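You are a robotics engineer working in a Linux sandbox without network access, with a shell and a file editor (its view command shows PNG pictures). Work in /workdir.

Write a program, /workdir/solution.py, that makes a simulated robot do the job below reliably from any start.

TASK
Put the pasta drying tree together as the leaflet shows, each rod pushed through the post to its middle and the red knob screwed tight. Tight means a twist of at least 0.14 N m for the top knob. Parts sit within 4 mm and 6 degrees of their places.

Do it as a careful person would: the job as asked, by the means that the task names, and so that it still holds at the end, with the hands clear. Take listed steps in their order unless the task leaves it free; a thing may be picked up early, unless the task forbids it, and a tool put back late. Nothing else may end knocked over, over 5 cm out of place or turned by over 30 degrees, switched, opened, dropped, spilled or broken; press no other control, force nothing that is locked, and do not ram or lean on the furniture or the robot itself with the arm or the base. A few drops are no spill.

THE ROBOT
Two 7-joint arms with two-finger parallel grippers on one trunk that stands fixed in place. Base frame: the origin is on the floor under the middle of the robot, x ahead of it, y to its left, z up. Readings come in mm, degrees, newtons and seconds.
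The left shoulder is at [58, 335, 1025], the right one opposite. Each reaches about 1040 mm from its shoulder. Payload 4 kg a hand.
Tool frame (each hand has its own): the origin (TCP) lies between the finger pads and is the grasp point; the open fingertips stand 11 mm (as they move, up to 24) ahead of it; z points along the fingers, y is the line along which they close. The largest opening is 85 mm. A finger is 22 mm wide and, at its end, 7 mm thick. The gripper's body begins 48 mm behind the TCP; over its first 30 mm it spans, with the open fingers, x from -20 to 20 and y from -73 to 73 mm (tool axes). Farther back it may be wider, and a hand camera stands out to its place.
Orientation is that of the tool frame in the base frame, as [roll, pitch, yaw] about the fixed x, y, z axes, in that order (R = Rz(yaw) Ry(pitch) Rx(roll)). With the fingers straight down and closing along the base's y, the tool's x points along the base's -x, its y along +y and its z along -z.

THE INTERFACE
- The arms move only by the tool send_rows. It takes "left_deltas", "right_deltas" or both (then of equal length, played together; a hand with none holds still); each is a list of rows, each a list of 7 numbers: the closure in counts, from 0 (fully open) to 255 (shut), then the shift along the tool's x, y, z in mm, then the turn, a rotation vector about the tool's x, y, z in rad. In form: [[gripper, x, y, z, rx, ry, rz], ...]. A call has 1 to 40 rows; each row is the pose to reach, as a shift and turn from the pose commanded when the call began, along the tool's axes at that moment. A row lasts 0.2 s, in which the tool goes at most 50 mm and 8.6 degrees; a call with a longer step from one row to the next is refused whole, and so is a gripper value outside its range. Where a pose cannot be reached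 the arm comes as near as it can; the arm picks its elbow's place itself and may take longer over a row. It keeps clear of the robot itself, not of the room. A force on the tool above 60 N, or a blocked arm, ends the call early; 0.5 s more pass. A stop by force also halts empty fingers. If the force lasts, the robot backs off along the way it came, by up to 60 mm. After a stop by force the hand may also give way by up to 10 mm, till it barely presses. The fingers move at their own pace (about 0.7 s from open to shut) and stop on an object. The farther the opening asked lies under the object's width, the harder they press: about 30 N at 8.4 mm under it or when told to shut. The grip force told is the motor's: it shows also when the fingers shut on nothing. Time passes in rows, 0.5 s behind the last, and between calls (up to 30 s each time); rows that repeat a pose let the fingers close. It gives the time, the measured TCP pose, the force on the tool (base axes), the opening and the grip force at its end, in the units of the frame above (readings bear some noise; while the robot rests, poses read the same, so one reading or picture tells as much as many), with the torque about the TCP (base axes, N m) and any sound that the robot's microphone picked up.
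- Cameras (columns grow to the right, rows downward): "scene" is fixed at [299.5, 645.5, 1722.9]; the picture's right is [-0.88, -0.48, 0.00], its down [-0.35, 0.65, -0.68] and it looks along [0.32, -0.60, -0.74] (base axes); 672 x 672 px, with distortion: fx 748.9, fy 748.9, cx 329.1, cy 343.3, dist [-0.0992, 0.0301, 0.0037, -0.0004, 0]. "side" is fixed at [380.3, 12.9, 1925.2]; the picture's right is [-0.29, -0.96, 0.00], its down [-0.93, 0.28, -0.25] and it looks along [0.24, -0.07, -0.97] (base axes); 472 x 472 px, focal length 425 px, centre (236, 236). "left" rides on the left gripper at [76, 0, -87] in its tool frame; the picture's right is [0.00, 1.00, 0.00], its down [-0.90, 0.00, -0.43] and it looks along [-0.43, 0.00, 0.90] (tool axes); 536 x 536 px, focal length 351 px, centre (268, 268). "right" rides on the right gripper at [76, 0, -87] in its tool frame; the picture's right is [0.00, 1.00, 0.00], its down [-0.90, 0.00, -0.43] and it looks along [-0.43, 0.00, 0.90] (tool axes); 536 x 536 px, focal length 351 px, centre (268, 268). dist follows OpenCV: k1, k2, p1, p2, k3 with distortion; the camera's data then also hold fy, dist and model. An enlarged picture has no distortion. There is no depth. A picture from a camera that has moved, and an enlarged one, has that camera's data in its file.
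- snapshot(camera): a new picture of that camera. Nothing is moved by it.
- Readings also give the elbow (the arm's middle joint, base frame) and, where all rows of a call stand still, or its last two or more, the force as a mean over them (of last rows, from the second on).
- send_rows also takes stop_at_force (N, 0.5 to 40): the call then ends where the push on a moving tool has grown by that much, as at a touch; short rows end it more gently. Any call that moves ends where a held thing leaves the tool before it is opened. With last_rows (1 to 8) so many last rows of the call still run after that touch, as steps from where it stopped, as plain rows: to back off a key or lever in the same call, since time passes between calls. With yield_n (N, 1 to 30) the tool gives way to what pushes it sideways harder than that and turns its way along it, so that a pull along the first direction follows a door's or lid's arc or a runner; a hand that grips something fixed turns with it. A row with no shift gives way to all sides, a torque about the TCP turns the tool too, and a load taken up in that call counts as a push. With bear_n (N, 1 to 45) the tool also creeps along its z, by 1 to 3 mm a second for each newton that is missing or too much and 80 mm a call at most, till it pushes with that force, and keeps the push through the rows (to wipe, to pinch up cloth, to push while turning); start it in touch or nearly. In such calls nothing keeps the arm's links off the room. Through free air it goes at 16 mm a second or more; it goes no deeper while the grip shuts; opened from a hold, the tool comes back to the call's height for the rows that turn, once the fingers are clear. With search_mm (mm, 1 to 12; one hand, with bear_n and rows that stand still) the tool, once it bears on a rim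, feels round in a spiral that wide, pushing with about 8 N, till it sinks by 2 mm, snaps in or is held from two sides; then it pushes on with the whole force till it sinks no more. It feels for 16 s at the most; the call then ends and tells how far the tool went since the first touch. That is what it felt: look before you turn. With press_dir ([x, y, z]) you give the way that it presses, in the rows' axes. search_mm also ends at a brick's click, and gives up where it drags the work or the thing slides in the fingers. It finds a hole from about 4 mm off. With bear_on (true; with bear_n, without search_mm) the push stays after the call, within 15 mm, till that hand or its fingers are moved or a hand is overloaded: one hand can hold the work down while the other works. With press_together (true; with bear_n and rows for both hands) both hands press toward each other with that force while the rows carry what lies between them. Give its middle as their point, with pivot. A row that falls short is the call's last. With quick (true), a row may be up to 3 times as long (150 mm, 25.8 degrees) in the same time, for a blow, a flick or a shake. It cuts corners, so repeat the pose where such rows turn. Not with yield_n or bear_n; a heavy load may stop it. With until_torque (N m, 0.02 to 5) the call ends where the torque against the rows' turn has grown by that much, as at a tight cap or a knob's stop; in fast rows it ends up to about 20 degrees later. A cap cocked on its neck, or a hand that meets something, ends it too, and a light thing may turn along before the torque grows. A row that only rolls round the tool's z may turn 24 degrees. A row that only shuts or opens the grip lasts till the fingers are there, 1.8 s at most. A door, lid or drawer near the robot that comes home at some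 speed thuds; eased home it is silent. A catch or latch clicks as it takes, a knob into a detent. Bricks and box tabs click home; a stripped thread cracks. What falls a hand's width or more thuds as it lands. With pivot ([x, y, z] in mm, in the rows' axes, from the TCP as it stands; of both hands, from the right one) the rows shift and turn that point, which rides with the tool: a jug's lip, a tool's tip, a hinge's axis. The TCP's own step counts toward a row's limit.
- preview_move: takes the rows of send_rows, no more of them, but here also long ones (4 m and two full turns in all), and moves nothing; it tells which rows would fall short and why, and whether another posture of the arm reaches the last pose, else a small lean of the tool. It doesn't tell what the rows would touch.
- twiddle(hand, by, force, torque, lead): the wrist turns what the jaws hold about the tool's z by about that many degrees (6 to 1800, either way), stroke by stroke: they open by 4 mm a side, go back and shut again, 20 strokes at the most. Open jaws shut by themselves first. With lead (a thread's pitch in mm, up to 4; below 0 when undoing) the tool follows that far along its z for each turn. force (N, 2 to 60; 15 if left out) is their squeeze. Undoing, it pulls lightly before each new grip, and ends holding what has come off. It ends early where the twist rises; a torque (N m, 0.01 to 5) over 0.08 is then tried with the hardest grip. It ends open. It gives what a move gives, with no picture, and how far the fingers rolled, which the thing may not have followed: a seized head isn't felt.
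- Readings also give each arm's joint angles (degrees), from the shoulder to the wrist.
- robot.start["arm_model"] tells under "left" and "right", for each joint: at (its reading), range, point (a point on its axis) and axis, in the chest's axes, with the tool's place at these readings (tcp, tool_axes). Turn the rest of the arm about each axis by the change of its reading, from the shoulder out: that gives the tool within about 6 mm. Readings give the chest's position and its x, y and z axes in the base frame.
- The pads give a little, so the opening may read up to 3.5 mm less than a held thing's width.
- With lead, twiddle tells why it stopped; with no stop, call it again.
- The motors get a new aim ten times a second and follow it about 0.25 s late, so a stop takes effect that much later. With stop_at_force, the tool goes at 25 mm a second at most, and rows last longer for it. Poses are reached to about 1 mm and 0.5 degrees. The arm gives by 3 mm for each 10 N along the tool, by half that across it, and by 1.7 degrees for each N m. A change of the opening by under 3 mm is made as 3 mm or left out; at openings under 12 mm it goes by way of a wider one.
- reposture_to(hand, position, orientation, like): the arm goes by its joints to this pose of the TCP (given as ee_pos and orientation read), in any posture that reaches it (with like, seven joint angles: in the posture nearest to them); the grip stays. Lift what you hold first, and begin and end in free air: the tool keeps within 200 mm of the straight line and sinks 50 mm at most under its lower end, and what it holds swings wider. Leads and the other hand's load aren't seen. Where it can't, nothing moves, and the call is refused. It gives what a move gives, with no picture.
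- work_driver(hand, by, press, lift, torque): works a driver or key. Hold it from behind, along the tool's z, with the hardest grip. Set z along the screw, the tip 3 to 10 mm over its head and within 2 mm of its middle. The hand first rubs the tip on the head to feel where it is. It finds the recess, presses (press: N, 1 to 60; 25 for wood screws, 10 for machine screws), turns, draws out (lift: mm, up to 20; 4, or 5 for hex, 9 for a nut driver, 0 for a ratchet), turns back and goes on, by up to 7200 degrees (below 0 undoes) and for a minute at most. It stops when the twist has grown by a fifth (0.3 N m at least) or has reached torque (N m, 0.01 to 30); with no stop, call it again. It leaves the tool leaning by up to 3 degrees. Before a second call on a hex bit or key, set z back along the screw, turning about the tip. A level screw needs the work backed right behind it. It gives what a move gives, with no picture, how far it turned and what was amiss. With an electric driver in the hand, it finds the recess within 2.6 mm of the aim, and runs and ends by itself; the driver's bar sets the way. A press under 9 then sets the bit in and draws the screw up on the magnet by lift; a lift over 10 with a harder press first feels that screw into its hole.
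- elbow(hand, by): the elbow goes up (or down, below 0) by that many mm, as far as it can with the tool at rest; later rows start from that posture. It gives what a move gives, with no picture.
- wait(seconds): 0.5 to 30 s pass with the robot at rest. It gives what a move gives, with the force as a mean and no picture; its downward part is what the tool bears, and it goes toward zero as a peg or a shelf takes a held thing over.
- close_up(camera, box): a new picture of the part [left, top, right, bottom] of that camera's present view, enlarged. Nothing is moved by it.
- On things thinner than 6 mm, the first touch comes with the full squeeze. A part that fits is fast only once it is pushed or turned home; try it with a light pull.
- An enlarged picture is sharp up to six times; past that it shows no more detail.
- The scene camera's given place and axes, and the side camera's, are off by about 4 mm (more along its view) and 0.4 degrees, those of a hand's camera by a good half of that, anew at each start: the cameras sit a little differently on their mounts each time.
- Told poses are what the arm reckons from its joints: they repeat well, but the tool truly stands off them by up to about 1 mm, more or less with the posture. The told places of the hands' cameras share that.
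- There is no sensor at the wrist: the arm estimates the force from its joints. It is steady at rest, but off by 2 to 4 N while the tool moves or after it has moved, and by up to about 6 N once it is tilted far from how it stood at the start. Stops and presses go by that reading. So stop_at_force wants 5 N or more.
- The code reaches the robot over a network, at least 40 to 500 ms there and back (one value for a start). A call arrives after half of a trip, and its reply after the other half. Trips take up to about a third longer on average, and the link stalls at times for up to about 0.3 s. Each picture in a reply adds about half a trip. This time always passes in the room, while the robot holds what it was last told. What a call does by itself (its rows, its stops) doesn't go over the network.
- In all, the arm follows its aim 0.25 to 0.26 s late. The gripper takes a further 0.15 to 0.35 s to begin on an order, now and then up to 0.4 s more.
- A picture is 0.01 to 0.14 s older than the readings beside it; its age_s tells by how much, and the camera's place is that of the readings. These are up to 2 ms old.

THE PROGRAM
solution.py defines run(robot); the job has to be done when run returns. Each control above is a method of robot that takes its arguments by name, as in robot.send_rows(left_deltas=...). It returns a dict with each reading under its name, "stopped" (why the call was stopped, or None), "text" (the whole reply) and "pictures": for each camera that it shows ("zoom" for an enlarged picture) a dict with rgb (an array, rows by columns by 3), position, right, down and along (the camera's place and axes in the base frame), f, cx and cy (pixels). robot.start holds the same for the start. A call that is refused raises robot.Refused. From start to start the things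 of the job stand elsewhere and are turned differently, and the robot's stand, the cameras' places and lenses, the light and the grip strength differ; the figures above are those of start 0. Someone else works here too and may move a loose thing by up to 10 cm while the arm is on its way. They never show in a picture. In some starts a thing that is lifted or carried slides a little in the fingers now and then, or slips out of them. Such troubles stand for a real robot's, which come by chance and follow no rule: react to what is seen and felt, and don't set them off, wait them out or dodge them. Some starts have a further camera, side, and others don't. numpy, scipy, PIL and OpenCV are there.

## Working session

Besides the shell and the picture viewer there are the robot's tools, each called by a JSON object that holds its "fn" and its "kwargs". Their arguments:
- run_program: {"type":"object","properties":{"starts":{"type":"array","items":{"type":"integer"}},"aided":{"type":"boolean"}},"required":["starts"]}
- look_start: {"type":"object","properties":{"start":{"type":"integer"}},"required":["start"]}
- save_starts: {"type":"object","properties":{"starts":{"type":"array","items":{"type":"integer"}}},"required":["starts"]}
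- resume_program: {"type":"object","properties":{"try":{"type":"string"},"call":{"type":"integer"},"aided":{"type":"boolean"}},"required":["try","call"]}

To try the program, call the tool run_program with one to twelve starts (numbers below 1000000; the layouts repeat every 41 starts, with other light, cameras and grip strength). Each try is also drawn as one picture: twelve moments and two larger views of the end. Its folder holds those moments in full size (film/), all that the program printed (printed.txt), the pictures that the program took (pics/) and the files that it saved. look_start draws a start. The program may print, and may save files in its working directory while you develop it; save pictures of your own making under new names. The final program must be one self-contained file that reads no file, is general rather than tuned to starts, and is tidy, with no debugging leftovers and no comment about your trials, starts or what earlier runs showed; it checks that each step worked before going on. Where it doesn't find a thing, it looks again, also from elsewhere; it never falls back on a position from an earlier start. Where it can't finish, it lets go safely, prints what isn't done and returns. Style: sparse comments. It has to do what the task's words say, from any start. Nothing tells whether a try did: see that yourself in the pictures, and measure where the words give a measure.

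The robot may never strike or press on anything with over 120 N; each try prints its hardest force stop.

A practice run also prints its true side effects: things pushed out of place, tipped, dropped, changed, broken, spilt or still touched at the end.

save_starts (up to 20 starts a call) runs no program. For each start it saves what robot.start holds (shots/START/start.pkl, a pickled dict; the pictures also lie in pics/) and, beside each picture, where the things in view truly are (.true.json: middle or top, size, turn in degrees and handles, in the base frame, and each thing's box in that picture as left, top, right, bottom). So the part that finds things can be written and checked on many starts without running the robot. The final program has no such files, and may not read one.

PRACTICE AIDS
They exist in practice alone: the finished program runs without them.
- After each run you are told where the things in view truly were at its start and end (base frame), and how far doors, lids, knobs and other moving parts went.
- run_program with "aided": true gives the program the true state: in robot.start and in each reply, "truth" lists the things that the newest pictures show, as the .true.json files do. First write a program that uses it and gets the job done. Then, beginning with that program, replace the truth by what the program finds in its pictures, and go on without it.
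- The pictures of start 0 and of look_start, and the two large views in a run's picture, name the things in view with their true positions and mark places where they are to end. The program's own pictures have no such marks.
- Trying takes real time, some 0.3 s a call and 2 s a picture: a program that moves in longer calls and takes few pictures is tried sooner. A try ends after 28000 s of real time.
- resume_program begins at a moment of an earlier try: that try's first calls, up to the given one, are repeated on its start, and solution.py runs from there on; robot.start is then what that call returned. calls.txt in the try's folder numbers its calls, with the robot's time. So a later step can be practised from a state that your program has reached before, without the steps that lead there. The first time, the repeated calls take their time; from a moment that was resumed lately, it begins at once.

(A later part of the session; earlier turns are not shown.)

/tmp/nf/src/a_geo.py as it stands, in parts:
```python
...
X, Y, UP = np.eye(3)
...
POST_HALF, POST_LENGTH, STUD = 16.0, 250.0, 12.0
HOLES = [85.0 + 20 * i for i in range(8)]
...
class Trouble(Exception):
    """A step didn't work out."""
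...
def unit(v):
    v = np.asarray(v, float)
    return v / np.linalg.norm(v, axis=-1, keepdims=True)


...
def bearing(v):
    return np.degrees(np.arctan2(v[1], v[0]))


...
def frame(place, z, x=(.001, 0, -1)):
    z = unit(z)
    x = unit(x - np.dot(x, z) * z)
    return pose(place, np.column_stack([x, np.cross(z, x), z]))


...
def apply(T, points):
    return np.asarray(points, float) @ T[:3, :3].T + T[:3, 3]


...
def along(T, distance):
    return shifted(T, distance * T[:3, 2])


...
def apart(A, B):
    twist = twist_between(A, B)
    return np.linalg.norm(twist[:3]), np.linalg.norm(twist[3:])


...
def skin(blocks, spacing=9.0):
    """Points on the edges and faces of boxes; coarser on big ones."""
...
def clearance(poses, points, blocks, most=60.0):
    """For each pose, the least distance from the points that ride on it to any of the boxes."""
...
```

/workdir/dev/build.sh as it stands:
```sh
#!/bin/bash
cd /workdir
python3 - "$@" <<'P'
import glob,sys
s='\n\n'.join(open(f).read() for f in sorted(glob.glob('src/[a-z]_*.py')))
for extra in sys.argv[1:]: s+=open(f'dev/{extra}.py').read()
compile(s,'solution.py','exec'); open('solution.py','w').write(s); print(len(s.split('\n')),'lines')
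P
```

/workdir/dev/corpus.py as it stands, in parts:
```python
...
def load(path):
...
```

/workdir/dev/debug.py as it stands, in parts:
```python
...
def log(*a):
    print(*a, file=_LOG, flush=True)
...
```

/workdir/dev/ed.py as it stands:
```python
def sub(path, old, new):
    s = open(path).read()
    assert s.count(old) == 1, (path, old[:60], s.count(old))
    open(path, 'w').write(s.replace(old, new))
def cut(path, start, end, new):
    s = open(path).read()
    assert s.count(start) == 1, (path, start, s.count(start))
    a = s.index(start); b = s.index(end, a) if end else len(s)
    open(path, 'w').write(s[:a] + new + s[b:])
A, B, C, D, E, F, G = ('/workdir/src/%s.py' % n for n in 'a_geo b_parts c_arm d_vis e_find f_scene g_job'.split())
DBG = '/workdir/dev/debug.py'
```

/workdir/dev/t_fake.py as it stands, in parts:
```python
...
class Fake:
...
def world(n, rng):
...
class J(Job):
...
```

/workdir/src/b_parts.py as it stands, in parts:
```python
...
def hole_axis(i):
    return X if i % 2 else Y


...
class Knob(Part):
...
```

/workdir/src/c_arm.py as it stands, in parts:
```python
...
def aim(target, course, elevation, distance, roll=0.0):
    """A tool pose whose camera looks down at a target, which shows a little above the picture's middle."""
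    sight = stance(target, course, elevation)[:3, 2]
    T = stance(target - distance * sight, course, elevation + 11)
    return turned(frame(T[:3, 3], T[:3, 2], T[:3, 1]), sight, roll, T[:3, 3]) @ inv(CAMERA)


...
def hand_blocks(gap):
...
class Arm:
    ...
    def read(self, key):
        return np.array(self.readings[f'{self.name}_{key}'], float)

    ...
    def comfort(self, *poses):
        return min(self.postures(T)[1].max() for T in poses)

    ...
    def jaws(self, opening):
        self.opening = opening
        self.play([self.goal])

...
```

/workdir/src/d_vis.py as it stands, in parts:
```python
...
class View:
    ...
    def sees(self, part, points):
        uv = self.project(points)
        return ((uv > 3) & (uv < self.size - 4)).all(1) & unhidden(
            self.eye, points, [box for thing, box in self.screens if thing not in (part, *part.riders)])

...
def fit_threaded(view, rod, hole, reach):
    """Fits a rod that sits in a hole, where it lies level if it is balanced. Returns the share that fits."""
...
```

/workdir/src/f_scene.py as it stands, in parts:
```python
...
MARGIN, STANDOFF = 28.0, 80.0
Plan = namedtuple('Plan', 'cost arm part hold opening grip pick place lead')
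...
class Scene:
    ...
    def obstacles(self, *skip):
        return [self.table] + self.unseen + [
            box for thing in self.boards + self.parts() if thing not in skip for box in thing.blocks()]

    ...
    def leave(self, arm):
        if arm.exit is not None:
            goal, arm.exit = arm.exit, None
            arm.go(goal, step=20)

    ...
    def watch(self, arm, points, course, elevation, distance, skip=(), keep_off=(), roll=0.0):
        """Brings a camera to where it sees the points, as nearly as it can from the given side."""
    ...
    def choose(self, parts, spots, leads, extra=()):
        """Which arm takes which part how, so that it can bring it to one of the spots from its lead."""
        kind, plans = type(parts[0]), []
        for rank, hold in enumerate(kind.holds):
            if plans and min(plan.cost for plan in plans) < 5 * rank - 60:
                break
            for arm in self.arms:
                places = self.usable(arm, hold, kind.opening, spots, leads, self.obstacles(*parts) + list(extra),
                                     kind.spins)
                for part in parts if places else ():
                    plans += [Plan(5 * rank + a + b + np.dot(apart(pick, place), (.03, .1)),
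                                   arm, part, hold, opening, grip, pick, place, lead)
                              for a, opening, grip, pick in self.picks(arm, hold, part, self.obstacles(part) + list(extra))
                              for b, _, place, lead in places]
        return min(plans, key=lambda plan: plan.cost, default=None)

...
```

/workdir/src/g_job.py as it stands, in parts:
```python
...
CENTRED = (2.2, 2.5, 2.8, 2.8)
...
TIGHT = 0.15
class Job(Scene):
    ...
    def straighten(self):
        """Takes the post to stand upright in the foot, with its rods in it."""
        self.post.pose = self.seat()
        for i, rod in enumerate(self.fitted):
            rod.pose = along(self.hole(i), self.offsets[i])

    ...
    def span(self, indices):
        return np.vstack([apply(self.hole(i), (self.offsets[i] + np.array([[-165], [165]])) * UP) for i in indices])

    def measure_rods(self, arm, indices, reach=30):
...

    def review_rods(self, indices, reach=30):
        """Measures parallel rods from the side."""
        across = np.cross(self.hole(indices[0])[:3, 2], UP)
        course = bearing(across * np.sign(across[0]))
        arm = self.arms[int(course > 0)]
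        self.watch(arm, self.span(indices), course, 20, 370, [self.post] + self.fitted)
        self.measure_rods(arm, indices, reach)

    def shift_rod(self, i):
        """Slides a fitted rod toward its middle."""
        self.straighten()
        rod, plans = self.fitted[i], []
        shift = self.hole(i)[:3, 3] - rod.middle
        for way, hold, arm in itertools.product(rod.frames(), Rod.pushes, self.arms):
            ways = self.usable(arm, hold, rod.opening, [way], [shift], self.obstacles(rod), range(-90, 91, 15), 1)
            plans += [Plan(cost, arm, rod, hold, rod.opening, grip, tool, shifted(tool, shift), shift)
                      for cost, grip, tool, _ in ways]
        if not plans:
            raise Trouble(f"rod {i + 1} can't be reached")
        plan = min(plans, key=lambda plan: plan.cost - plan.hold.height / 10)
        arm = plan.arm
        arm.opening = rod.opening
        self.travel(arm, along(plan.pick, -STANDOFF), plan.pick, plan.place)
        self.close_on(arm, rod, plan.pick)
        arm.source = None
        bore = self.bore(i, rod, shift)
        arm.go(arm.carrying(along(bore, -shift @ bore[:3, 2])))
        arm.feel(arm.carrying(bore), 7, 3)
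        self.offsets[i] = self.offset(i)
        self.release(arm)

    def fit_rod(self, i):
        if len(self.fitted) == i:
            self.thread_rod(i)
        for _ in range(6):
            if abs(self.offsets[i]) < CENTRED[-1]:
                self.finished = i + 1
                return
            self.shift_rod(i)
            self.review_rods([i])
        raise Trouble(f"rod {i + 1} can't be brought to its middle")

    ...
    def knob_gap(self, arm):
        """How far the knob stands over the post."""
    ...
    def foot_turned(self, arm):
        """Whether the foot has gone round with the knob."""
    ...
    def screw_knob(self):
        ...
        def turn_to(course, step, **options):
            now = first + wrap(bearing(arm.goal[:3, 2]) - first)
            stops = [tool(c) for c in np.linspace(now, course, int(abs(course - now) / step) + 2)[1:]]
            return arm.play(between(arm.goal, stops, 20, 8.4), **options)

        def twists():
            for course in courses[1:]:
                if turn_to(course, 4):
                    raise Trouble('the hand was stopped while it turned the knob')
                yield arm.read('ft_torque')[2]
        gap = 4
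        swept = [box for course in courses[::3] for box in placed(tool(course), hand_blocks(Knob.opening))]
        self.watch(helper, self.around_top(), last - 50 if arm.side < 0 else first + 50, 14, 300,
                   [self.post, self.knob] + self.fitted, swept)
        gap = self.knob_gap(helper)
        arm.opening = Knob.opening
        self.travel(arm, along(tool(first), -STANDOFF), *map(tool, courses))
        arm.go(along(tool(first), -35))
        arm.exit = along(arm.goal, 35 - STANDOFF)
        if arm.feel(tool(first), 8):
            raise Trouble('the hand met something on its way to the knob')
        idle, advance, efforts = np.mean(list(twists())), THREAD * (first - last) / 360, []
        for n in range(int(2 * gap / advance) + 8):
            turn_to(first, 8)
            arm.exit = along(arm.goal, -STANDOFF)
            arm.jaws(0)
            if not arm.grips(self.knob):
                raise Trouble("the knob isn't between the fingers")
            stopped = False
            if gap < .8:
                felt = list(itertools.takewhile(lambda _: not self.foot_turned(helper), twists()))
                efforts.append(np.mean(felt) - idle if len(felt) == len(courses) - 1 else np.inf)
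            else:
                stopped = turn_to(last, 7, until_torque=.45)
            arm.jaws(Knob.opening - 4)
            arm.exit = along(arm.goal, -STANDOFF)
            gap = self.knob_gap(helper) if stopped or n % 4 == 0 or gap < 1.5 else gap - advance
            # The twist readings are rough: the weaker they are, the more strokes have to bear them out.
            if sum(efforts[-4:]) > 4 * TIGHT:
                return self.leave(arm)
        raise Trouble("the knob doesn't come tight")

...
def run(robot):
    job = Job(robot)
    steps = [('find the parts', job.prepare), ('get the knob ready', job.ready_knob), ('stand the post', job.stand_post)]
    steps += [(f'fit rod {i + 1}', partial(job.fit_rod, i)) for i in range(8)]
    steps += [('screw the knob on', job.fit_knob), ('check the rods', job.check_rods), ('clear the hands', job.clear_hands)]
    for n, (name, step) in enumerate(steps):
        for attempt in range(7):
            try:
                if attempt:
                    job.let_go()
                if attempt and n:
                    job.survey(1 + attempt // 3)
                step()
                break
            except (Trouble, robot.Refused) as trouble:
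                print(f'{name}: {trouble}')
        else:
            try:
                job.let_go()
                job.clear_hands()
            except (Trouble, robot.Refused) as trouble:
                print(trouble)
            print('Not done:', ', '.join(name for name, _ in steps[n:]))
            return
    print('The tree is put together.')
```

View /tmp/a.png

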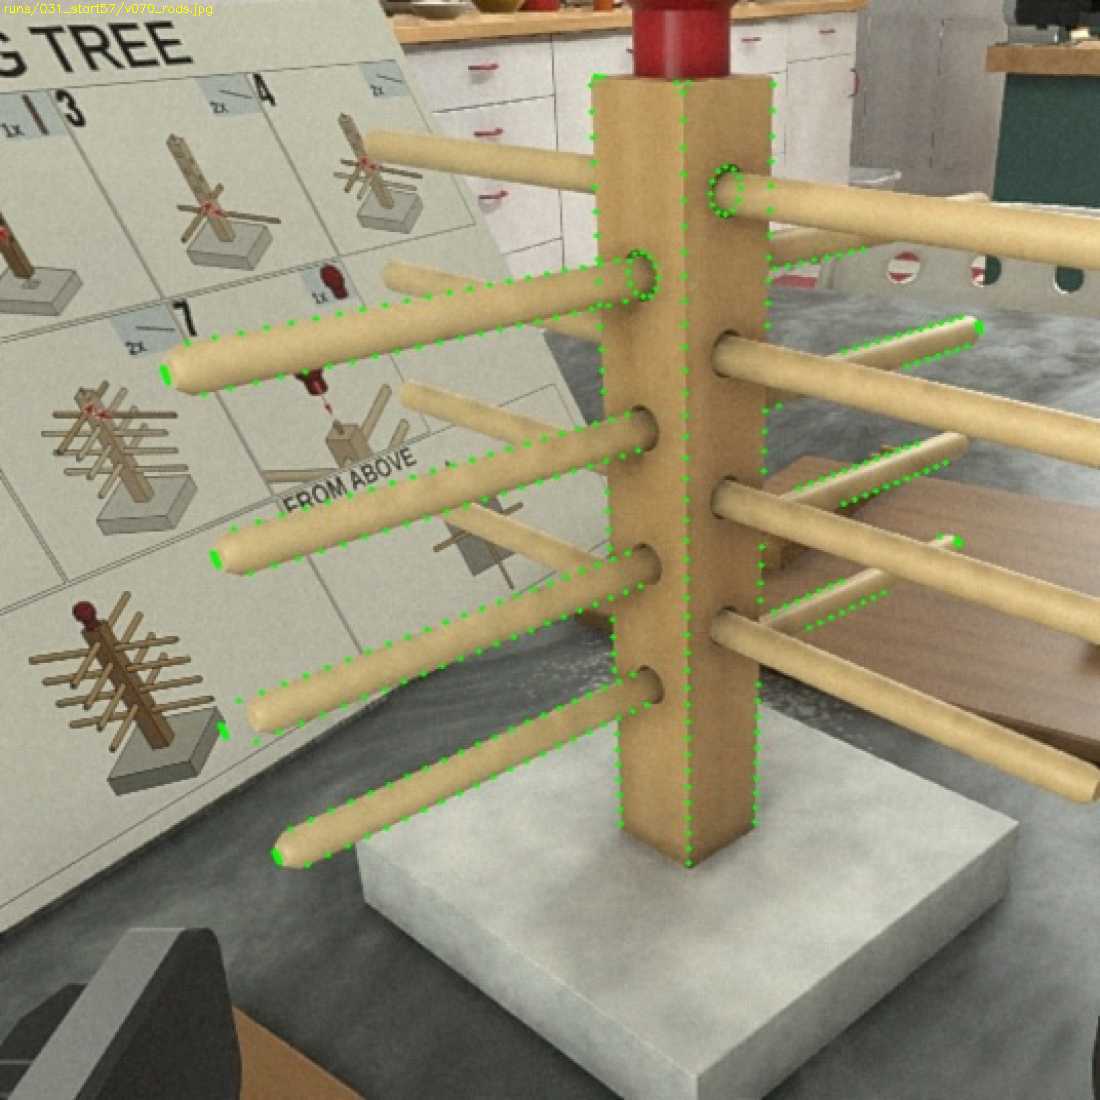

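```bash
cd /workdir/dev && cat > t_view.py <<'P'
import sys
exec(open('t_fake.py').read().split('for n in map(int')[0])
r = Fake(16); job = J(r); W = world(16, None); job.foot, job.boards, job.post = W[0], W[1], W[3]; job.unseen = []
hand = skin(hand_blocks(85))
for x, y in ((650, -140), (650, 0), (700, 48), (790, 60)):
    for course in (-60, -45, -30, -15, 0, 15, 30, 45):
        row = []
        for arm in job.arms:
            for dist in (300, 370):
                row.append(' '.join(f'{arm.comfort(T) if clearance([T], hand, job.bounds[1:])[0] > 30 else -77:4.0f}' for el in (12, 20, 32, 45, 57) for T in [aim(np.array([x, y, 890.]), course, el, dist)]))
        print(x, y, f'{course:4d}', ' | '.join(row))
P
python3 t_view.py
```

```text
650 -140  -60   18   14   14   24   39 |   12    7    9   22   40 |  -32  -26  -22  -14   -6 |  -99  -99  -99  -26  -15
650 -140  -45    5   -0    1   13   31 |   -6  -12   -8   10   31 |  -23  -19  -13   -2    8 |  -28  -26  -18   -7    3
650 -140  -30   -3   -1    2   14   32 |  -17  -13   -6   11   32 |  -20  -15   -5    9   20 |  -23  -21   -9    7   19
650 -140  -15  -17  -11    3   17   24 |  -77  -77  -77   20   28 |  -21  -13    2   18   28 |  -77  -77  -77   20   33
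650 -140    0  -21  -19  -12   -2    6 |  -77  -77  -77   -1    7 |  -21  -16  -10    0   15 |  -77  -77  -77    1   19
650 -140   15  -77  -77  -77  -18  -11 |  -77  -77  -77  -20  -13 |  -77  -77  -77   -9    9 |  -77  -77  -77  -10   13
650 -140   30  -77  -77  -77  -38  -99 |  -77  -77  -77  -99  -99 |  -77  -77  -77   -5   12 |  -77  -77  -77   -5   15
650 -140   45  -99  -99  -99  -99  -99 |  -99  -99  -99  -99  -99 |   10    5    3   10   23 |    9    3    3   12   27
650 0  -60   21   17   16   23   34 |   19   15   15   23   38 |  -99  -99  -99  -99  -99 |  -99  -99  -99  -99  -99
650 0  -45    2   -4   -5    6   22 |   -5  -12  -10    5   24 |  -99  -39  -33  -27  -20 |  -99  -99  -99  -99  -99
650 0  -30  -77  -77  -15   -1   17 |  -77  -77  -77   -3   19 |  -77  -77  -19  -11   -2 |  -77  -77  -77  -15   -5
650 0  -15  -22  -14   -6    5   22 |  -77  -77  -77    4   24 |  -24  -19  -10    3   14 |  -77  -77  -77    2   13
650 0    0  -20  -15   -0   19   31 |  -77  -77  -77   20   32 |  -20  -15   -0   19   31 |  -77  -77  -77   20   33
650 0   15  -24  -19  -10    3   14 |  -77  -77  -77    2   13 |  -22  -14   -6    5   21 |  -77  -77  -77    4   24
650 0   30  -77  -77  -19  -11   -2 |  -77  -77  -77  -15   -5 |  -77  -77  -15   -1   17 |  -77  -77  -77   -3   19
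650 0   45  -99  -99  -33  -27  -20 |  -99  -99  -99  -99  -99 |    2   -4   -5    6   22 |   -5  -12  -10    5   24
700 48  -60   33   29   28   34   44 |   31   27   27   35   48 |  -99  -99  -99  -99  -99 |  -99  -99  -99  -99  -99
700 48  -45   11    6    6   15   30 |    5   -0    1   14   32 |  -99  -99  -99  -99  -99 |  -99  -99  -99  -99  -99
700 48  -30   -3  -10   -9    4   22 |  -77  -77  -77    1   23 |  -25  -25  -23  -17  -12 |  -77  -77  -77  -22  -17
700 48  -15  -14   -8   -7    5   23 |  -77  -77  -77    3   24 |  -20  -17  -10   -1    7 |  -77  -77  -77   -3    5
700 48    0  -16   -7    9   18   32 |  -77  -77    6   17   34 |  -17  -10    2   16   24 |  -77  -77   -1   16   25
700 48   15  -17  -13   -1   13   23 |  -21  -18   -5   12   23 |  -13   -4    6   17   33 |  -20  -13   -1   14   34
700 48   30  -20  -18  -11   -1    7 |  -77  -77  -16   -5    4 |    2   -4   -3   10   28 |  -77  -77  -12    7   29
700 48   45  -28  -27  -23  -17  -10 |  -99  -37  -32  -25  -20 |    9    4    5   16   32 |    0   -5   -2   13   33
790 60  -60   42   46   46   52   64 |   39   40   45   53   60 |  -99  -99  -99  -99  -99 |  -99  -99  -99  -99  -99
790 60  -45   26   22   22   31   46 |   20   16   17   29   47 |  -99  -99  -99  -99  -99 |  -99  -99  -99  -99  -99
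790 60  -30   10    6    7   19   36 |   -0   -6   -2   15   36 |  -29  -27  -25  -22  -99 |  -36  -34  -31  -28  -99
790 60  -15    3    3    5   17   35 |   -6   -9   -5   13   35 |  -10   -9   -5    1    4 |  -15  -16  -10   -2    2
790 60    0   -4    6   17   27   43 |  -12   -2   11   24   43 |   -6    0   11   20   24 |  -14   -6    7   20   24
790 60   15   -8   -2    7   19   26 |  -15   -9    4   18   25 |    2   11   18   30   42 |   -8    4   10   25   44
790 60   30  -13  -10   -5    3    9 |  -17  -16  -10   -1    5 |   15   11   13   25   44 |    3   -2    3   20   43
790 60   45  -99  -99  -26  -22  -99 |  -99  -99  -99  -99  -99 |   24   20   22   32   50 |   15   11   14   28   49
```

```bash
cd /workdir/dev && cat > t_off2.py <<'P'
from corpus import *
files = sorted(sum((glob.glob(f'/workdir/runs/{p}*/d*_rods.pkl') for p in sys.argv[1:]), []))
def hole(post, i): return post.pose @ frame(HOLES[i] * UP, hole_axis(i))
R = []; names = []
for f in files:
    if '031_start57' in f and int(f[-12:-9]) > 90: continue
    d = load(f); post = d['parts'][0]; view = d['views'][0] if d['views'] else None
    tp = d['truth'].get('drilled post')
    if not view or not tp or tp[0]['tilt']: continue
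    for i, rod in zip(d['idx'], d['parts'][1:]):
        H = hole(post, i)
        ts = [np.array(t['centre']) for t in d['truth'].get('drying rod', []) if abs(t['centre'][2] - H[2, 3]) < 3]
        if not ts: continue
        true = (ts[0] - tp[0]['centre']) * [1, 1, 0] @ H[:3, 2]
        if abs(true) > 12: continue
        ray = unit(H[:3, 3] - view.eye); rod.pose = H
        s = fit_threaded(view, rod, H, 30)
        ends = view.sees(rod, apply(rod.pose, [-139 * UP, 139 * UP])).sum()
        R.append(((rod.middle - H[:3, 3]) @ H[:3, 2] - true, np.degrees(np.arcsin(-ray[2])), np.degrees(np.arcsin(abs(ray @ H[:3, 2]))), ends, s, len(d['idx']))); names.append((f[14:-9], i))
R = np.array(R)
def st(m, t): print(t, m.sum(), m.any() and f'rms {np.sqrt((R[m, 0] ** 2).mean()):.2f} max {abs(R[m, 0]).max():.1f} >2: {(abs(R[m, 0]) > 2).sum()}')
for a, b in ((0, 20), (20, 30), (30, 40), (40, 50), (50, 90)): st((R[:, 1] >= a) & (R[:, 1] < b), f'elev {a}')
for a, b in ((0, 10), (10, 20), (20, 30), (30, 40), (40, 90)): st((R[:, 2] >= a) & (R[:, 2] < b), f'obl {a}')
for e in (0, 1, 2): st(R[:, 3] == e, f'ends {e}')
for n, r in zip(names, R):
    if abs(r[0]) > 1.9: print(n, r)
P
python3 t_off2.py 026 027 028 029 030 031
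```

```text
elev 0 196 rms 1.37 max 8.9 >2: 8
elev 20 256 rms 1.26 max 9.4 >2: 6
elev 30 32 rms 0.69 max 1.6 >2: 0
elev 40 39 rms 0.55 max 1.4 >2: 0
elev 50 12 rms 0.37 max 0.8 >2: 0
obl 0 248 rms 0.64 max 2.8 >2: 2
obl 10 178 rms 0.75 max 2.1 >2: 1
obl 20 28 rms 1.33 max 4.9 >2: 2
obl 30 43 rms 1.40 max 5.2 >2: 2
obl 40 38 rms 3.51 max 9.4 >2: 7
ends 0 0 False
ends 1 37 rms 3.46 max 9.4 >2: 8
ends 2 498 rms 0.85 max 7.2 >2: 6
('026_start11/d018', 0) [-1.96 16.26 32.41  2.    0.9   1.  ]
('026_start15/d084', 6) [ 2.18 10.28  0.83  2.    0.68  4.  ]
('026_start15/d086', 6) [ 2.85 10.37  0.5   2.    0.8   4.  ]
('027_start46/d103', 5) [-7.19 16.88 43.62  2.    0.84  4.  ]
('028_start46/d023', 1) [-3.78 16.24 32.69  2.    0.89  1.  ]
('030_start58/d073', 3) [-4.86 22.66 28.12  1.    0.9   4.  ]
('030_start58/d077', 3) [-2.44 22.78 27.9   1.    0.97  4.  ]
('030_start59/d047', 5) [-5.25 15.13 34.72  2.    0.95  1.  ]
('030_start60/d078', 5) [ 2.   16.62 28.47  2.    0.92  4.  ]
('031_start48/d087', 7) [-2.13 10.56 15.21  2.    0.94  4.  ]
('031_start57/d069', 2) [-7.23 22.8  41.18  1.    0.83  4.  ]
('031_start57/d073', 2) [-9.4  22.87 40.35  1.    0.84  4.  ]
('031_start57/d081', 2) [-6.92 22.94 40.41  1.    0.78  4.  ]
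('031_start57/d081', 6) [-8.46 11.06 43.69  1.    0.83  4.  ]
('031_start57/d085', 6) [-8.91 11.05 43.63  1.    0.83  4.  ]
('031_start57/d087', 2) [-7.33 22.89 40.52  1.    0.77  4.  ]
```

```bash
cd /workdir/dev && python3 - <<'P'
from ed import *
cut(G, "    def review_rods(self", "    def shift_rod(self", '''    def review_rods(self, indices, reach=30):
        """Measures parallel rods from across and above them: from two places, and from a third if those disagree."""
        across = np.cross(self.hole(indices[0])[:3, 2], UP)
        course, readings = bearing(across * np.sign(across[0])), []
        arm = self.arms[int(course > 0)]
        for swing in (0, 5, -5):
            self.watch(arm, self.span(indices), course + swing, 48 + swing, 370, [self.post] + self.fitted)
            self.measure_rods(arm, indices, reach)
            readings.append(list(self.offsets))
            if swing and np.ptp(readings, axis=0).max() < 1.5:
                break
        self.offsets = np.median(readings, axis=0).tolist()
        self.straighten()

''')
sub(G, """        for _ in range(6):
            if abs(self.offsets[i]) < CENTRED[-1]:
                self.finished = i + 1
                return
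            self.shift_rod(i)
            self.review_rods([i])
""", """        for attempt in range(6):
            if attempt or CENTRED[-1] <= abs(self.offsets[i]) < POST_HALF:
                self.review_rods([i])
            if abs(self.offsets[i]) < CENTRED[-1]:
                self.finished = i + 1
                return
            self.shift_rod(i)
""")
P
sed -n 120,170p debug.py; grep -E '^(foot_turned|idle|knob_gap)' ../runs/031_start48/log.txt | tail -32 | cut -c1-170
```

```text
    def g(self, arm, *a, **k):
        t0 = _t.process_time(); r = f(self, arm, *a, **k)
        if not r or _t.process_time() - t0 > 1.5: log(f'  {name} {arm.name} {r} call {self.robot.calls} cpu {_t.process_time() - t0:.1f}')
        return r
    setattr(Scene, name, g)
for _n in ('glide', 'swing', 'reach'): _quiet(_n)
def _lag(arm): return np.degrees(Rotation.from_matrix(arm.pose[:3, :3] @ arm.goal[:3, :3].T).as_rotvec())[2]
_play = Arm.play
def play(self, poses, **o):
    r = _play(self, poses, **o)
    if self.opening == Knob.opening and 2 <= len(poses) <= 4 and not o and self.goal[2, 3] > 1000: log('idle', self.read('ft_torque')[2], f'{_lag(self):.2f}')
    return r
Arm.play = play
def _ft(self, r, vs, arm):
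    if _N[0] % 5 == 0 or r: _draw(vs[0], [self.foot], 'foot')
    return f'{r} {_sh()} {bearing(self.foot.pose[:3, 0]):.1f} Mz {self.other(arm).read("ft_torque")[2]} lag {_lag(self.other(arm)):.2f} N {self.other(arm).read("finger_force")} {[t["yaw"] for t in _TRUTH.get("marble foot", [])]}'
_wrap(Job, 'foot_turned', _ft)
_wrap(Job, 'shift_rod', lambda s, r, v, i: f'{i}')
_wrap(Scene, 'travel')
_run = run
def run(robot):
    spy = _Spy(robot); _run(spy); print('time', spy.time, 'calls', spy.calls, 'cpu', round(_t.process_time()), 'MB', __import__('resource').getrusage(0).ru_maxrss // 1000)
knob_gap call 478 t=955.3 cpu 0.1 [[96]] 4.69751263509904 [([719.0, 58.0, 1021.0], 113.0), ([719.0, 58.0, 877.0], -125.0)]
knob_gap call 495 t=999.2 cpu 0.1 [[99]] 3.3059444979913004 [([719.0, 58.0, 1019.0], 73.0), ([719.0, 58.0, 877.0], -125.0)]
knob_gap call 512 t=1043.4 cpu 0.1 [[99]] 1.868351643407806 [([719.0, 58.0, 1018.0], 33.0), ([719.0, 58.0, 877.0], -125.0)]
knob_gap call 521 t=1066.0 cpu 0.1 [[100]] 1.3721514986479013 [([719.0, 58.0, 1017.0], -115.0), ([719.0, 58.0, 877.0], -124.0)]
knob_gap call 526 t=1076.2 cpu 0.1 [[97]] 0.9361152629401441 [([719.0, 58.0, 1017.0], 145.0), ([719.0, 58.0, 877.0], -125.0)]
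knob_gap call 531 t=1088.7 cpu 0.1 [[100]] 0.604586989819066 [([719.0, 58.0, 1017.0], 45.0), ([719.0, 58.0, 877.0], -125.0)]
foot_turned call 535 t=1096.3 cpu 0.0 False [[100]] 144.5 Mz -0.07 lag -0.05 N 37.3 [-34.0]
foot_turned call 537 t=1098.3 cpu 0.0 False [[100]] 144.5 Mz -0.12 lag 0.06 N 37.2 [-34.0]
foot_turned call 539 t=1100.1 cpu 0.0 False [[100]] 144.5 Mz 0.12 lag 0.16 N 36.9 [-34.0]
foot_turned call 541 t=1101.9 cpu 0.0 False [[100]] 144.5 Mz 0.21 lag 0.02 N 37.9 [-34.0]
foot_turned call 543 t=1103.7 cpu 0.0 False [[100]] 144.5 Mz 0.19 lag 0.07 N 37.4 [-34.0]
foot_turned call 545 t=1106.3 cpu 0.0 False [[86]] 144.5 Mz -0.02 lag 0.25 N 37.4 [-34.0]
foot_turned call 547 t=1108.1 cpu 0.0 False [[100]] 144.5 Mz 0.09 lag -0.05 N 37.6 [-34.0]
foot_turned call 549 t=1109.9 cpu 0.0 False [[100]] 144.5 Mz 0.16 lag -0.08 N 37.9 [-34.0]
foot_turned call 551 t=1111.7 cpu 0.0 False [[100]] 144.5 Mz 0.21 lag 0.17 N 37.8 [-34.0]
knob_gap call 553 t=1113.7 cpu 0.1 [[100]] 0.2938046084805247 [([719.0, 58.0, 1016.0], -55.0), ([719.0, 58.0, 877.0], -125.0)]
foot_turned call 557 t=1120.5 cpu 0.0 False [[100]] 144.3 Mz 0.25 lag 0.23 N 37.9 [-34.0]
foot_turned call 559 t=1122.3 cpu 0.0 False [[100]] 144.3 Mz -0.03 lag 0.24 N 37.7 [-34.0]
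foot_turned call 561 t=1124.2 cpu 0.0 False [[100]] 144.3 Mz 0.01 lag 0.15 N 37.8 [-34.0]
foot_turned call 563 t=1126.0 cpu 0.0 False [[91]] 144.3 Mz 0.19 lag 0.26 N 37.8 [-34.0]
foot_turned call 565 t=1127.8 cpu 0.0 False [[100]] 144.3 Mz 0.36 lag 0.41 N 37.6 [-34.0]
foot_turned call 567 t=1129.6 cpu 0.0 False [[100]] 144.3 Mz 0.62 lag 0.61 N 37.6 [-34.0]
foot_turned call 569 t=1131.4 cpu 0.0 False [[100]] 144.3 Mz 0.76 lag 1.08 N 37.6 [-35.0]
foot_turned call 571 t=1133.2 cpu 0.0 False [[100]] 144.3 Mz 0.58 lag 0.75 N 37.5 [-35.0]
foot_turned call 573 t=1135.2 cpu 0.0 False [[100]] 144.3 Mz 0.98 lag 1.54 N 38.2 [-35.0]
knob_gap call 575 t=1137.0 cpu 0.1 [[98]] 0.07482875860107134 [([719.0, 58.0, 1016.0], -121.0), ([719.0, 58.0, 877.0], -126.0)]
foot_turned call 579 t=1144.3 cpu 0.0 False [[100]] 144.0 Mz 0.85 lag 1.57 N 36.6 [-35.0]
foot_turned call 581 t=1146.8 cpu 0.0 False [[100]] 144.0 Mz 0.64 lag 0.99 N 37.8 [-35.0]
foot_turned call 583 t=1148.7 cpu 0.0 False [[100]] 144.0 Mz 0.48 lag 0.48 N 37.5 [-35.0]
foot_turned call 585 t=1151.3 cpu 0.0 False [[84]] 144.0 Mz 0.88 lag 1.46 N 37.5 [-38.0]
foot_turned call 587 t=1153.1 cpu 0.0 True [[66]] 140.3 Mz 0.82 lag 1.07 N 38.1 [-40.0]
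knob_gap call 589 t=1155.7 cpu 0.1 [[100]] 0.19605813398624825 [([719.0, 57.0, 1016.0], -126.0), ([719.0, 57.0, 877.0], -131.0)]
```

```bash
cd /workdir/dev && python3 - <<'P'
import glob, re, numpy as np
for f in sorted(glob.glob('/workdir/runs/0[23][0-9]*/log.txt')):
    idle, R = [], []
    for l in open(f):
        if l.startswith('idle'): idle.append([float(x) for x in l.split()[1:3]])
        m = re.search(r'^foot_turned.* Mz (\S+) lag (\S+)', l)
        if m: R.append([float(m[1]), float(m[2])])
    if not R or not idle: continue
    R = (np.array(R) - np.mean(idle, 0)) / [1, 1.7]
    k = next((k for k in range(1, len(R) + 1) if R[max(k - 4, 0):k, 0].sum() > 1.8 or R[max(k - 36, 0):k, 0].sum() > 5.4), None)
    loose = [R[k - 4:k, 0].mean() for k in range(4, len(R) + 1) if R[max(k - 6, 0):k, 1].mean() < .1]
    print(f[14:-8], len(R), 'fires at', k, k and f'Mz {R[max(k - 4, 0):k, 0].mean():.2f} lag-torque {R[max(k - 4, 0):k, 1].mean():.2f} peak4 {np.convolve(R[:k, 1], np.ones(4) / 4, "valid").max():.2f}', 'max while loose', np.round(max(loose, default=0), 2))
P
```

```text
030_start58 45 fires at 30 Mz 0.49 lag-torque 0.51 peak4 0.51 max while loose 0.15
030_start59 18 fires at 14 Mz 0.56 lag-torque 0.63 peak4 0.63 max while loose 0
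030_start60 27 fires at 13 Mz 0.47 lag-torque 0.46 peak4 0.46 max while loose 0.08
031_start48 23 fires at 16 Mz 0.48 lag-torque 0.33 peak4 0.33 max while loose 0.18
031_start57 27 fires at 18 Mz 0.52 lag-torque 0.48 peak4 0.48 max while loose 0.19
```

```bash
cd /workdir/dev && python3 - <<'P'
from ed import *
sub(G, """                yield arm.read('ft_torque')[2]
        gap = 4
""", """                yield arm.read('ft_torque')[2]

        def holds_up(twist):
            # The readings are rough: the weaker they are, the more of them have to bear the twist out.
            felt.append(twist - idle)
            return self.foot_turned(helper) or sum(felt[-4:]) > 12 * TIGHT or sum(felt[-36:]) > 36 * TIGHT
        gap = 4
""")
sub(G, "idle, advance, efforts = ", "idle, advance, felt = ")
cut(G, "            stopped = False\n", "        raise Trouble(\"the knob doesn't come tight\")", '''            tight = gap < .8 and any(map(holds_up, twists()))
            stopped = gap >= .8 and turn_to(last, 7, until_torque=.45)
            arm.jaws(Knob.opening - 4)
            arm.exit = along(arm.goal, -STANDOFF)
            gap = self.knob_gap(helper) if stopped or n % 4 == 0 or gap < 1.5 else gap - advance
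            if tight:
                return self.leave(arm)
''')
P
sed -n '/def screw_knob/,/def fit_knob/p' ../src/g_job.py; awk 'length > 120 {print FILENAME": "FNR": "$0}' ../src/*.py
```

```text
    def screw_knob(self):
        """Runs the knob down in strokes, then turns on in short steps till the twist stays up."""
        arm, hold, first, last = self.widest_stroke()
        helper, courses = self.other(arm), np.linspace(first, last, 10)

        def tool(course):
            return pose(self.top() + gap * UP) @ gripping(hold, course)

        def turn_to(course, step, **options):
            now = first + wrap(bearing(arm.goal[:3, 2]) - first)
            stops = [tool(c) for c in np.linspace(now, course, int(abs(course - now) / step) + 2)[1:]]
            return arm.play(between(arm.goal, stops, 20, 8.4), **options)

        def twists():
            for course in courses[1:]:
                if turn_to(course, 4):
                    raise Trouble('the hand was stopped while it turned the knob')
                yield arm.read('ft_torque')[2]

        def holds_up(twist):
            # The readings are rough: the weaker they are, the more of them have to bear the twist out.
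            felt.append(twist - idle)
            return self.foot_turned(helper) or sum(felt[-4:]) > 12 * TIGHT or sum(felt[-36:]) > 36 * TIGHT
        gap = 4
        swept = [box for course in courses[::3] for box in placed(tool(course), hand_blocks(Knob.opening))]
        self.watch(helper, self.around_top(), last - 50 if arm.side < 0 else first + 50, 14, 300,
                   [self.post, self.knob] + self.fitted, swept)
        gap = self.knob_gap(helper)
        arm.opening = Knob.opening
        self.travel(arm, along(tool(first), -STANDOFF), *map(tool, courses))
        arm.go(along(tool(first), -35))
        arm.exit = along(arm.goal, 35 - STANDOFF)
        if arm.feel(tool(first), 8):
            raise Trouble('the hand met something on its way to the knob')
        idle, advance, felt = np.mean(list(twists())), THREAD * (first - last) / 360, []
        for n in range(int(2 * gap / advance) + 8):
            turn_to(first, 8)
            arm.exit = along(arm.goal, -STANDOFF)
            arm.jaws(0)
            if not arm.grips(self.knob):
                raise Trouble("the knob isn't between the fingers")
            tight = gap < .8 and any(map(holds_up, twists()))
            stopped = gap >= .8 and turn_to(last, 7, until_torque=.45)
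            arm.jaws(Knob.opening - 4)
            arm.exit = along(arm.goal, -STANDOFF)
            gap = self.knob_gap(helper) if stopped or n % 4 == 0 or gap < 1.5 else gap - advance
            if tight:
                return self.leave(arm)
        raise Trouble("the knob doesn't come tight")

    def fit_knob(self):
../src/f_scene.py: 250:                               for a, opening, grip, pick in self.picks(arm, hold, part, self.obstacles(part) + list(extra))
../src/g_job.py: 19:         """Where a rod ends that goes this way through a hole. It dips a little, so that the post's play can't jam it."""
../src/g_job.py: 217:         for (_, place, way), swing in itertools.product(places, (180, 150, -150, 120, -120, 0, 30, -30) if knob else (0,)):
../src/g_job.py: 566:     steps = [('find the parts', job.prepare), ('get the knob ready', job.ready_knob), ('stand the post', job.stand_post)]
../src/g_job.py: 568:     steps += [('screw the knob on', job.fit_knob), ('check the rods', job.check_rods), ('clear the hands', job.clear_hands)]
```

```bash
cd /workdir/dev && python3 - <<'P'
from ed import *
sub(F, """                    plans += [Plan(5 * rank + a + b + np.dot(apart(pick, place), (.03, .1)),
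                                   arm, part, hold, opening, grip, pick, place, lead)
                              for a, opening, grip, pick in self.picks(arm, hold, part, self.obstacles(part) + list(extra))
                              for b, _, place, lead in places]
""", """                    picks = self.picks(arm, hold, part, self.obstacles(part) + list(extra))
                    plans += [Plan(5 * rank + a + b + np.dot(apart(pick, place), (.03, .1)),
                                   arm, part, hold, opening, grip, pick, place, lead)
                              for a, opening, grip, pick in picks for b, _, place, lead in places]
""")
sub(G, "Where a rod ends that goes this way through a hole. It dips a little, so that the post's play can't jam it.", "Where a rod ends that goes this way through a hole. It dips a little, so the post's play can't jam it.")
sub(G, """        for (_, place, way), swing in itertools.product(places, (180, 150, -150, 120, -120, 0, 30, -30) if knob else (0,)):
""", """        swings = (180, 150, -150, 120, -120, 0, 30, -30) if knob else (0,)
        for (_, place, way), swing in itertools.product(places, swings):
""")
cut(G, "    steps = [('find the parts'", "    for n, (name, step)", """    steps = [('find the parts', job.prepare), ('get the knob ready', job.ready_knob),
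             ('stand the post', job.stand_post), *[(f'fit rod {i + 1}', partial(job.fit_rod, i)) for i in range(8)],
             ('screw the knob on', job.fit_knob), ('check the rods', job.check_rods),
             ('clear the hands', job.clear_hands)]
""")
P
awk 'length > 120 {print FILENAME": "FNR": "$0}' ../src/*.py; (python3 t_fake.py 1 0 2 4 6 8 10 12 14 16 18 > /tmp/f1.txt 2>&1 &) ; python3 t_fake.py 2 1 3 5 7 9 11 13 15 17 19; sleep 10; cat /tmp/f1.txt; cd .. && dev/build.sh debug
```

```text
1 [735. -43.] 40 t 553 cpu 6 {'bend': 79, 'preview': 60, 'nomove': 1, 'rows': 149, 'short': 0} []
3 [711.  64.] 2 t 620 cpu 8 {'bend': 93, 'preview': 60, 'nomove': 2, 'rows': 149, 'short': 0} []
5 [689. -41.] 21 t 607 cpu 7 {'bend': 95, 'preview': 61, 'nomove': 1, 'rows': 147, 'short': 0} []
7 [719.  58.] 25 t 685 cpu 12 {'bend': 113, 'preview': 69, 'nomove': 2, 'rows': 159, 'short': 0} []
9 [698. -95.] 56 t 587 cpu 7 {'bend': 86, 'preview': 65, 'nomove': 1, 'rows': 148, 'short': 0} []
11 [ 652. -100.] 81 t 718 cpu 22 {'bend': 116, 'preview': 67, 'nomove': 2, 'rows': 157, 'short': 0} []
13 [688.  61.] 78 t 627 cpu 11 {'bend': 100, 'preview': 67, 'nomove': 2, 'rows': 148, 'short': 0} []
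15 [654. -17.] 57 t 649 cpu 25 {'bend': 101, 'preview': 71, 'nomove': 2, 'rows': 158, 'short': 0} []
17 [ 729. -111.] 55 t 601 cpu 7 {'bend': 91, 'preview': 69, 'nomove': 1, 'rows': 148, 'short': 0} []
19 [ 650. -146.] 22 t 624 cpu 8 {'bend': 97, 'preview': 63, 'nomove': 1, 'rows': 148, 'short': 0} []
0 [676. -66.] 80 t 596 cpu 8 {'bend': 89, 'preview': 61, 'nomove': 2, 'rows': 146, 'short': 0} []
2 [731. -10.] 81 t 576 cpu 8 {'bend': 84, 'preview': 65, 'nomove': 2, 'rows': 151, 'short': 0} []
4 [ 787. -152.] 88 t 594 cpu 8 {'bend': 87, 'preview': 62, 'nomove': 1, 'rows': 149, 'short': 0} []
6 [693. -59.] 51 t 543 cpu 7 {'bend': 76, 'preview': 62, 'nomove': 1, 'rows': 148, 'short': 0} []
8 [664. -14.] 15 t 608 cpu 8 {'bend': 94, 'preview': 66, 'nomove': 1, 'rows': 147, 'short': 0} []
10 [714.  -6.] 14 t 597 cpu 9 {'bend': 91, 'preview': 61, 'nomove': 2, 'rows': 147, 'short': 0} []
   short left ['stand_post:297', 'bring:287', 'travel:163', 'move:66', 'move:158', 'glide:107', 'go:162'] [ -10.   67.  -61.  108.  164.   54. -123.] [714.  -3. 922.] [ 0.84 -0.45 -0.31]
12 [735. -51.] 57 t 568 cpu 9 {'bend': 82, 'preview': 64, 'nomove': 2, 'rows': 149, 'short': 1} []
14 [667.  67.] 24 t 629 cpu 9 {'bend': 102, 'preview': 62, 'nomove': 1, 'rows': 150, 'short': 0} []
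16 [700.  48.] 82 t 628 cpu 10 {'bend': 98, 'preview': 60, 'nomove': 2, 'rows': 146, 'short': 0} []
18 [686.  57.] 54 t 585 cpu 10 {'bend': 93, 'preview': 60, 'nomove': 2, 'rows': 143, 'short': 0} []
2094 lines
```

{"fn": "run_program", "kwargs": {"starts": [57,82,83,86], "aided": true}}

```text
start 57: the program ran to its end; ended at 1008 s after 527 calls; force stops 0; side effects: none; picture: runs/032_start57/film.png
truly, at the start (base frame, mm): marble foot middle [700.0, 48.0, 755.0], turned 75.0 degrees; drilled post middle [679.0, 220.0, 766.0], turned -99.0 degrees; drying rod middle [710.0, 421.0, 769.0], turned -99.0 degrees; drying rod middle [703.0, 377.0, 769.0], turned -99.0 degrees; drying rod middle [696.0, 332.0, 769.0], turned -99.0 degrees; drying rod middle [688.0, 288.0, 769.0], turned -99.0 degrees; drying rod middle [698.0, -344.0, 769.0], turned -92.0 degrees; drying rod middle [699.0, -299.0, 769.0], turned -92.0 degrees; drying rod middle [700.0, -254.0, 769.0], turned -92.0 degrees; drying rod middle [702.0, -209.0, 769.0], turned -92.0 degrees; top knob middle [638.0, -128.0, 770.0], turned 39.0 degrees; rod board middle [701.0, -239.0, 755.0], turned -92.0 degrees; post board middle [693.0, 317.0, 755.0], turned -99.0 degrees
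truly, at the end (base frame, mm): marble foot middle [700.0, 48.0, 755.0], turned 75.0 degrees; drilled post middle [700.0, 48.0, 877.0], turned -106.0 degrees; drying rod middle [700.0, 48.0, 850.0], turned -106.0 degrees; drying rod middle [700.0, 48.0, 970.0], turned -105.0 degrees; drying rod middle [698.0, 49.0, 930.0], turned -105.0 degrees; drying rod middle [698.0, 49.0, 890.0], turned -106.0 degrees; drying rod middle [701.0, 49.0, 950.0], turned -17.0 degrees; drying rod middle [701.0, 48.0, 910.0], turned -17.0 degrees; drying rod middle [700.0, 47.0, 870.0], turned -17.0 degrees; drying rod middle [700.0, 48.0, 830.0], turned -17.0 degrees; top knob middle [700.0, 48.0, 1016.0], turned 31.0 degrees; post board middle [693.0, 317.0, 755.0], turned -99.0 degrees
The tree is put together.
time 1007.7 calls 527 cpu 39 MB 316

start 82: the program ran to its end; ended at 950 s after 541 calls; force stops 0; side effects: none; picture: runs/032_start82/film.png
truly, at the start (base frame, mm): marble foot middle [676.0, -66.0, 755.0], turned 89.0 degrees; drilled post middle [670.0, 135.0, 766.0], turned -97.0 degrees; drying rod middle [696.0, 336.0, 769.0], turned -97.0 degrees; drying rod middle [690.0, 292.0, 769.0], turned -97.0 degrees; drying rod middle [684.0, 247.0, 769.0], turned -97.0 degrees; drying rod middle [678.0, 202.0, 769.0], turned -97.0 degrees; drying rod middle [691.0, -425.0, 769.0], turned -90.0 degrees; drying rod middle [690.0, -380.0, 769.0], turned -90.0 degrees; drying rod middle [690.0, -335.0, 769.0], turned -90.0 degrees; drying rod middle [690.0, -290.0, 769.0], turned -90.0 degrees; top knob middle [788.0, -235.0, 770.0], turned 163.0 degrees; post board middle [682.0, 232.0, 755.0], turned -97.0 degrees; rod board middle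 [690.0, -320.0, 755.0], turned -90.0 degrees
truly, at the end (base frame, mm): marble foot middle [676.0, -66.0, 755.0], turned 89.0 degrees; drilled post middle [676.0, -66.0, 877.0], turned 178.0 degrees; drying rod middle [676.0, -66.0, 930.0], turned 179.0 degrees; drying rod middle [676.0, -66.0, 970.0], turned 178.0 degrees; drying rod middle [676.0, -64.0, 890.0], turned 177.0 degrees; drying rod middle [676.0, -66.0, 850.0], turned 180.0 degrees; drying rod middle [678.0, -66.0, 950.0], turned -92.0 degrees; drying rod middle [676.0, -67.0, 910.0], turned -92.0 degrees; drying rod middle [676.0, -67.0, 870.0], turned -92.0 degrees; drying rod middle [676.0, -67.0, 830.0], turned -93.0 degrees; top knob middle [676.0, -66.0, 1016.0], turned 164.0 degrees; rod board middle [690.0, -320.0, 755.0], turned -90.0 degrees
The tree is put together.
time 949.7 calls 541 cpu 41 MB 317

start 83: the program ran to its end; ended at 963 s after 588 calls; force stops 0; side effects: none; picture: runs/032_start83/film.png
truly, at the start (base frame, mm): marble foot middle [735.0, -43.0, 755.0], turned -80.0 degrees; drilled post middle [687.0, 140.0, 766.0], turned -87.0 degrees; drying rod middle [677.0, 343.0, 769.0], turned -87.0 degrees; drying rod middle [679.0, 298.0, 769.0], turned -87.0 degrees; drying rod middle [681.0, 253.0, 769.0], turned -87.0 degrees; drying rod middle [683.0, 208.0, 769.0], turned -87.0 degrees; drying rod middle [696.0, -446.0, 769.0], turned -90.0 degrees; drying rod middle [697.0, -401.0, 769.0], turned -90.0 degrees; drying rod middle [697.0, -356.0, 769.0], turned -90.0 degrees; drying rod middle [697.0, -311.0, 769.0], turned -90.0 degrees; top knob middle [618.0, -192.0, 760.0], turned 102.0 degrees; post board middle [682.0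, 238.0, 755.0], turned -87.0 degrees
truly, at the end (base frame, mm): marble foot middle [735.0, -43.0, 755.0], turned -80.0 degrees; drilled post middle [735.0, -43.0, 877.0], turned -170.0 degrees; drying rod middle [736.0, -44.0, 970.0], turned -172.0 degrees; drying rod middle [736.0, -44.0, 930.0], turned -172.0 degrees; drying rod middle [735.0, -42.0, 890.0], turned -172.0 degrees; drying rod middle [735.0, -43.0, 850.0], turned -172.0 degrees; drying rod middle [735.0, -43.0, 870.0], turned -81.0 degrees; drying rod middle [735.0, -43.0, 950.0], turned -81.0 degrees; drying rod middle [736.0, -43.0, 910.0], turned -81.0 degrees; drying rod middle [735.0, -43.0, 830.0], turned -80.0 degrees; top knob middle [735.0, -43.0, 1016.0], turned 72.0 degrees; rod board middle [697.0, -341.0, 755.0], turned -90.0 degrees
fit rod 6: the rod slipped out of the left hand
The tree is put together.
time 962.8 calls 588 cpu 51 MB 310

start 86: the program ran to its end; ended at 1013 s after 571 calls; force stops 0; side effects: none; picture: runs/032_start86/film.png
truly, at the start (base frame, mm): marble foot middle [787.0, -152.0, 755.0], turned 157.0 degrees; drilled post middle [736.0, 27.0, 766.0], turned -95.0 degrees; drying rod middle [751.0, 230.0, 769.0], turned -95.0 degrees; drying rod middle [747.0, 185.0, 769.0], turned -95.0 degrees; drying rod middle [744.0, 140.0, 769.0], turned -95.0 degrees; drying rod middle [740.0, 95.0, 769.0], turned -95.0 degrees; drying rod middle [727.0, -529.0, 769.0], turned -89.0 degrees; drying rod middle [726.0, -484.0, 769.0], turned -89.0 degrees; drying rod middle [726.0, -439.0, 769.0], turned -89.0 degrees; drying rod middle [725.0, -394.0, 769.0], turned -89.0 degrees; top knob middle [666.0, -296.0, 770.0], turned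 23.0 degrees; rod board middle [726.0, -424.0, 755.0], turned -89.0 degrees
truly, at the end (base frame, mm): marble foot middle [787.0, -152.0, 755.0], turned 157.0 degrees; drilled post middle [787.0, -152.0, 877.0], turned -114.0 degrees; drying rod middle [785.0, -151.0, 970.0], turned -114.0 degrees; drying rod middle [785.0, -152.0, 930.0], turned -113.0 degrees; drying rod middle [786.0, -152.0, 890.0], turned -113.0 degrees; drying rod middle [786.0, -152.0, 850.0], turned -115.0 degrees; drying rod middle [787.0, -151.0, 910.0], turned -24.0 degrees; drying rod middle [787.0, -152.0, 830.0], turned -25.0 degrees; drying rod middle [787.0, -151.0, 870.0], turned -24.0 degrees; drying rod middle [787.0, -152.0, 950.0], turned -23.0 degrees; top knob middle [787.0, -152.0, 1016.0], turned 22.0 degrees; rod board middle [726.0, -424.0, 755.0], turned -89.0 degrees
stand the post: the left hand met something on its way to the post
The tree is put together.
time 1012.3 calls 571 cpu 56 MB 313
```

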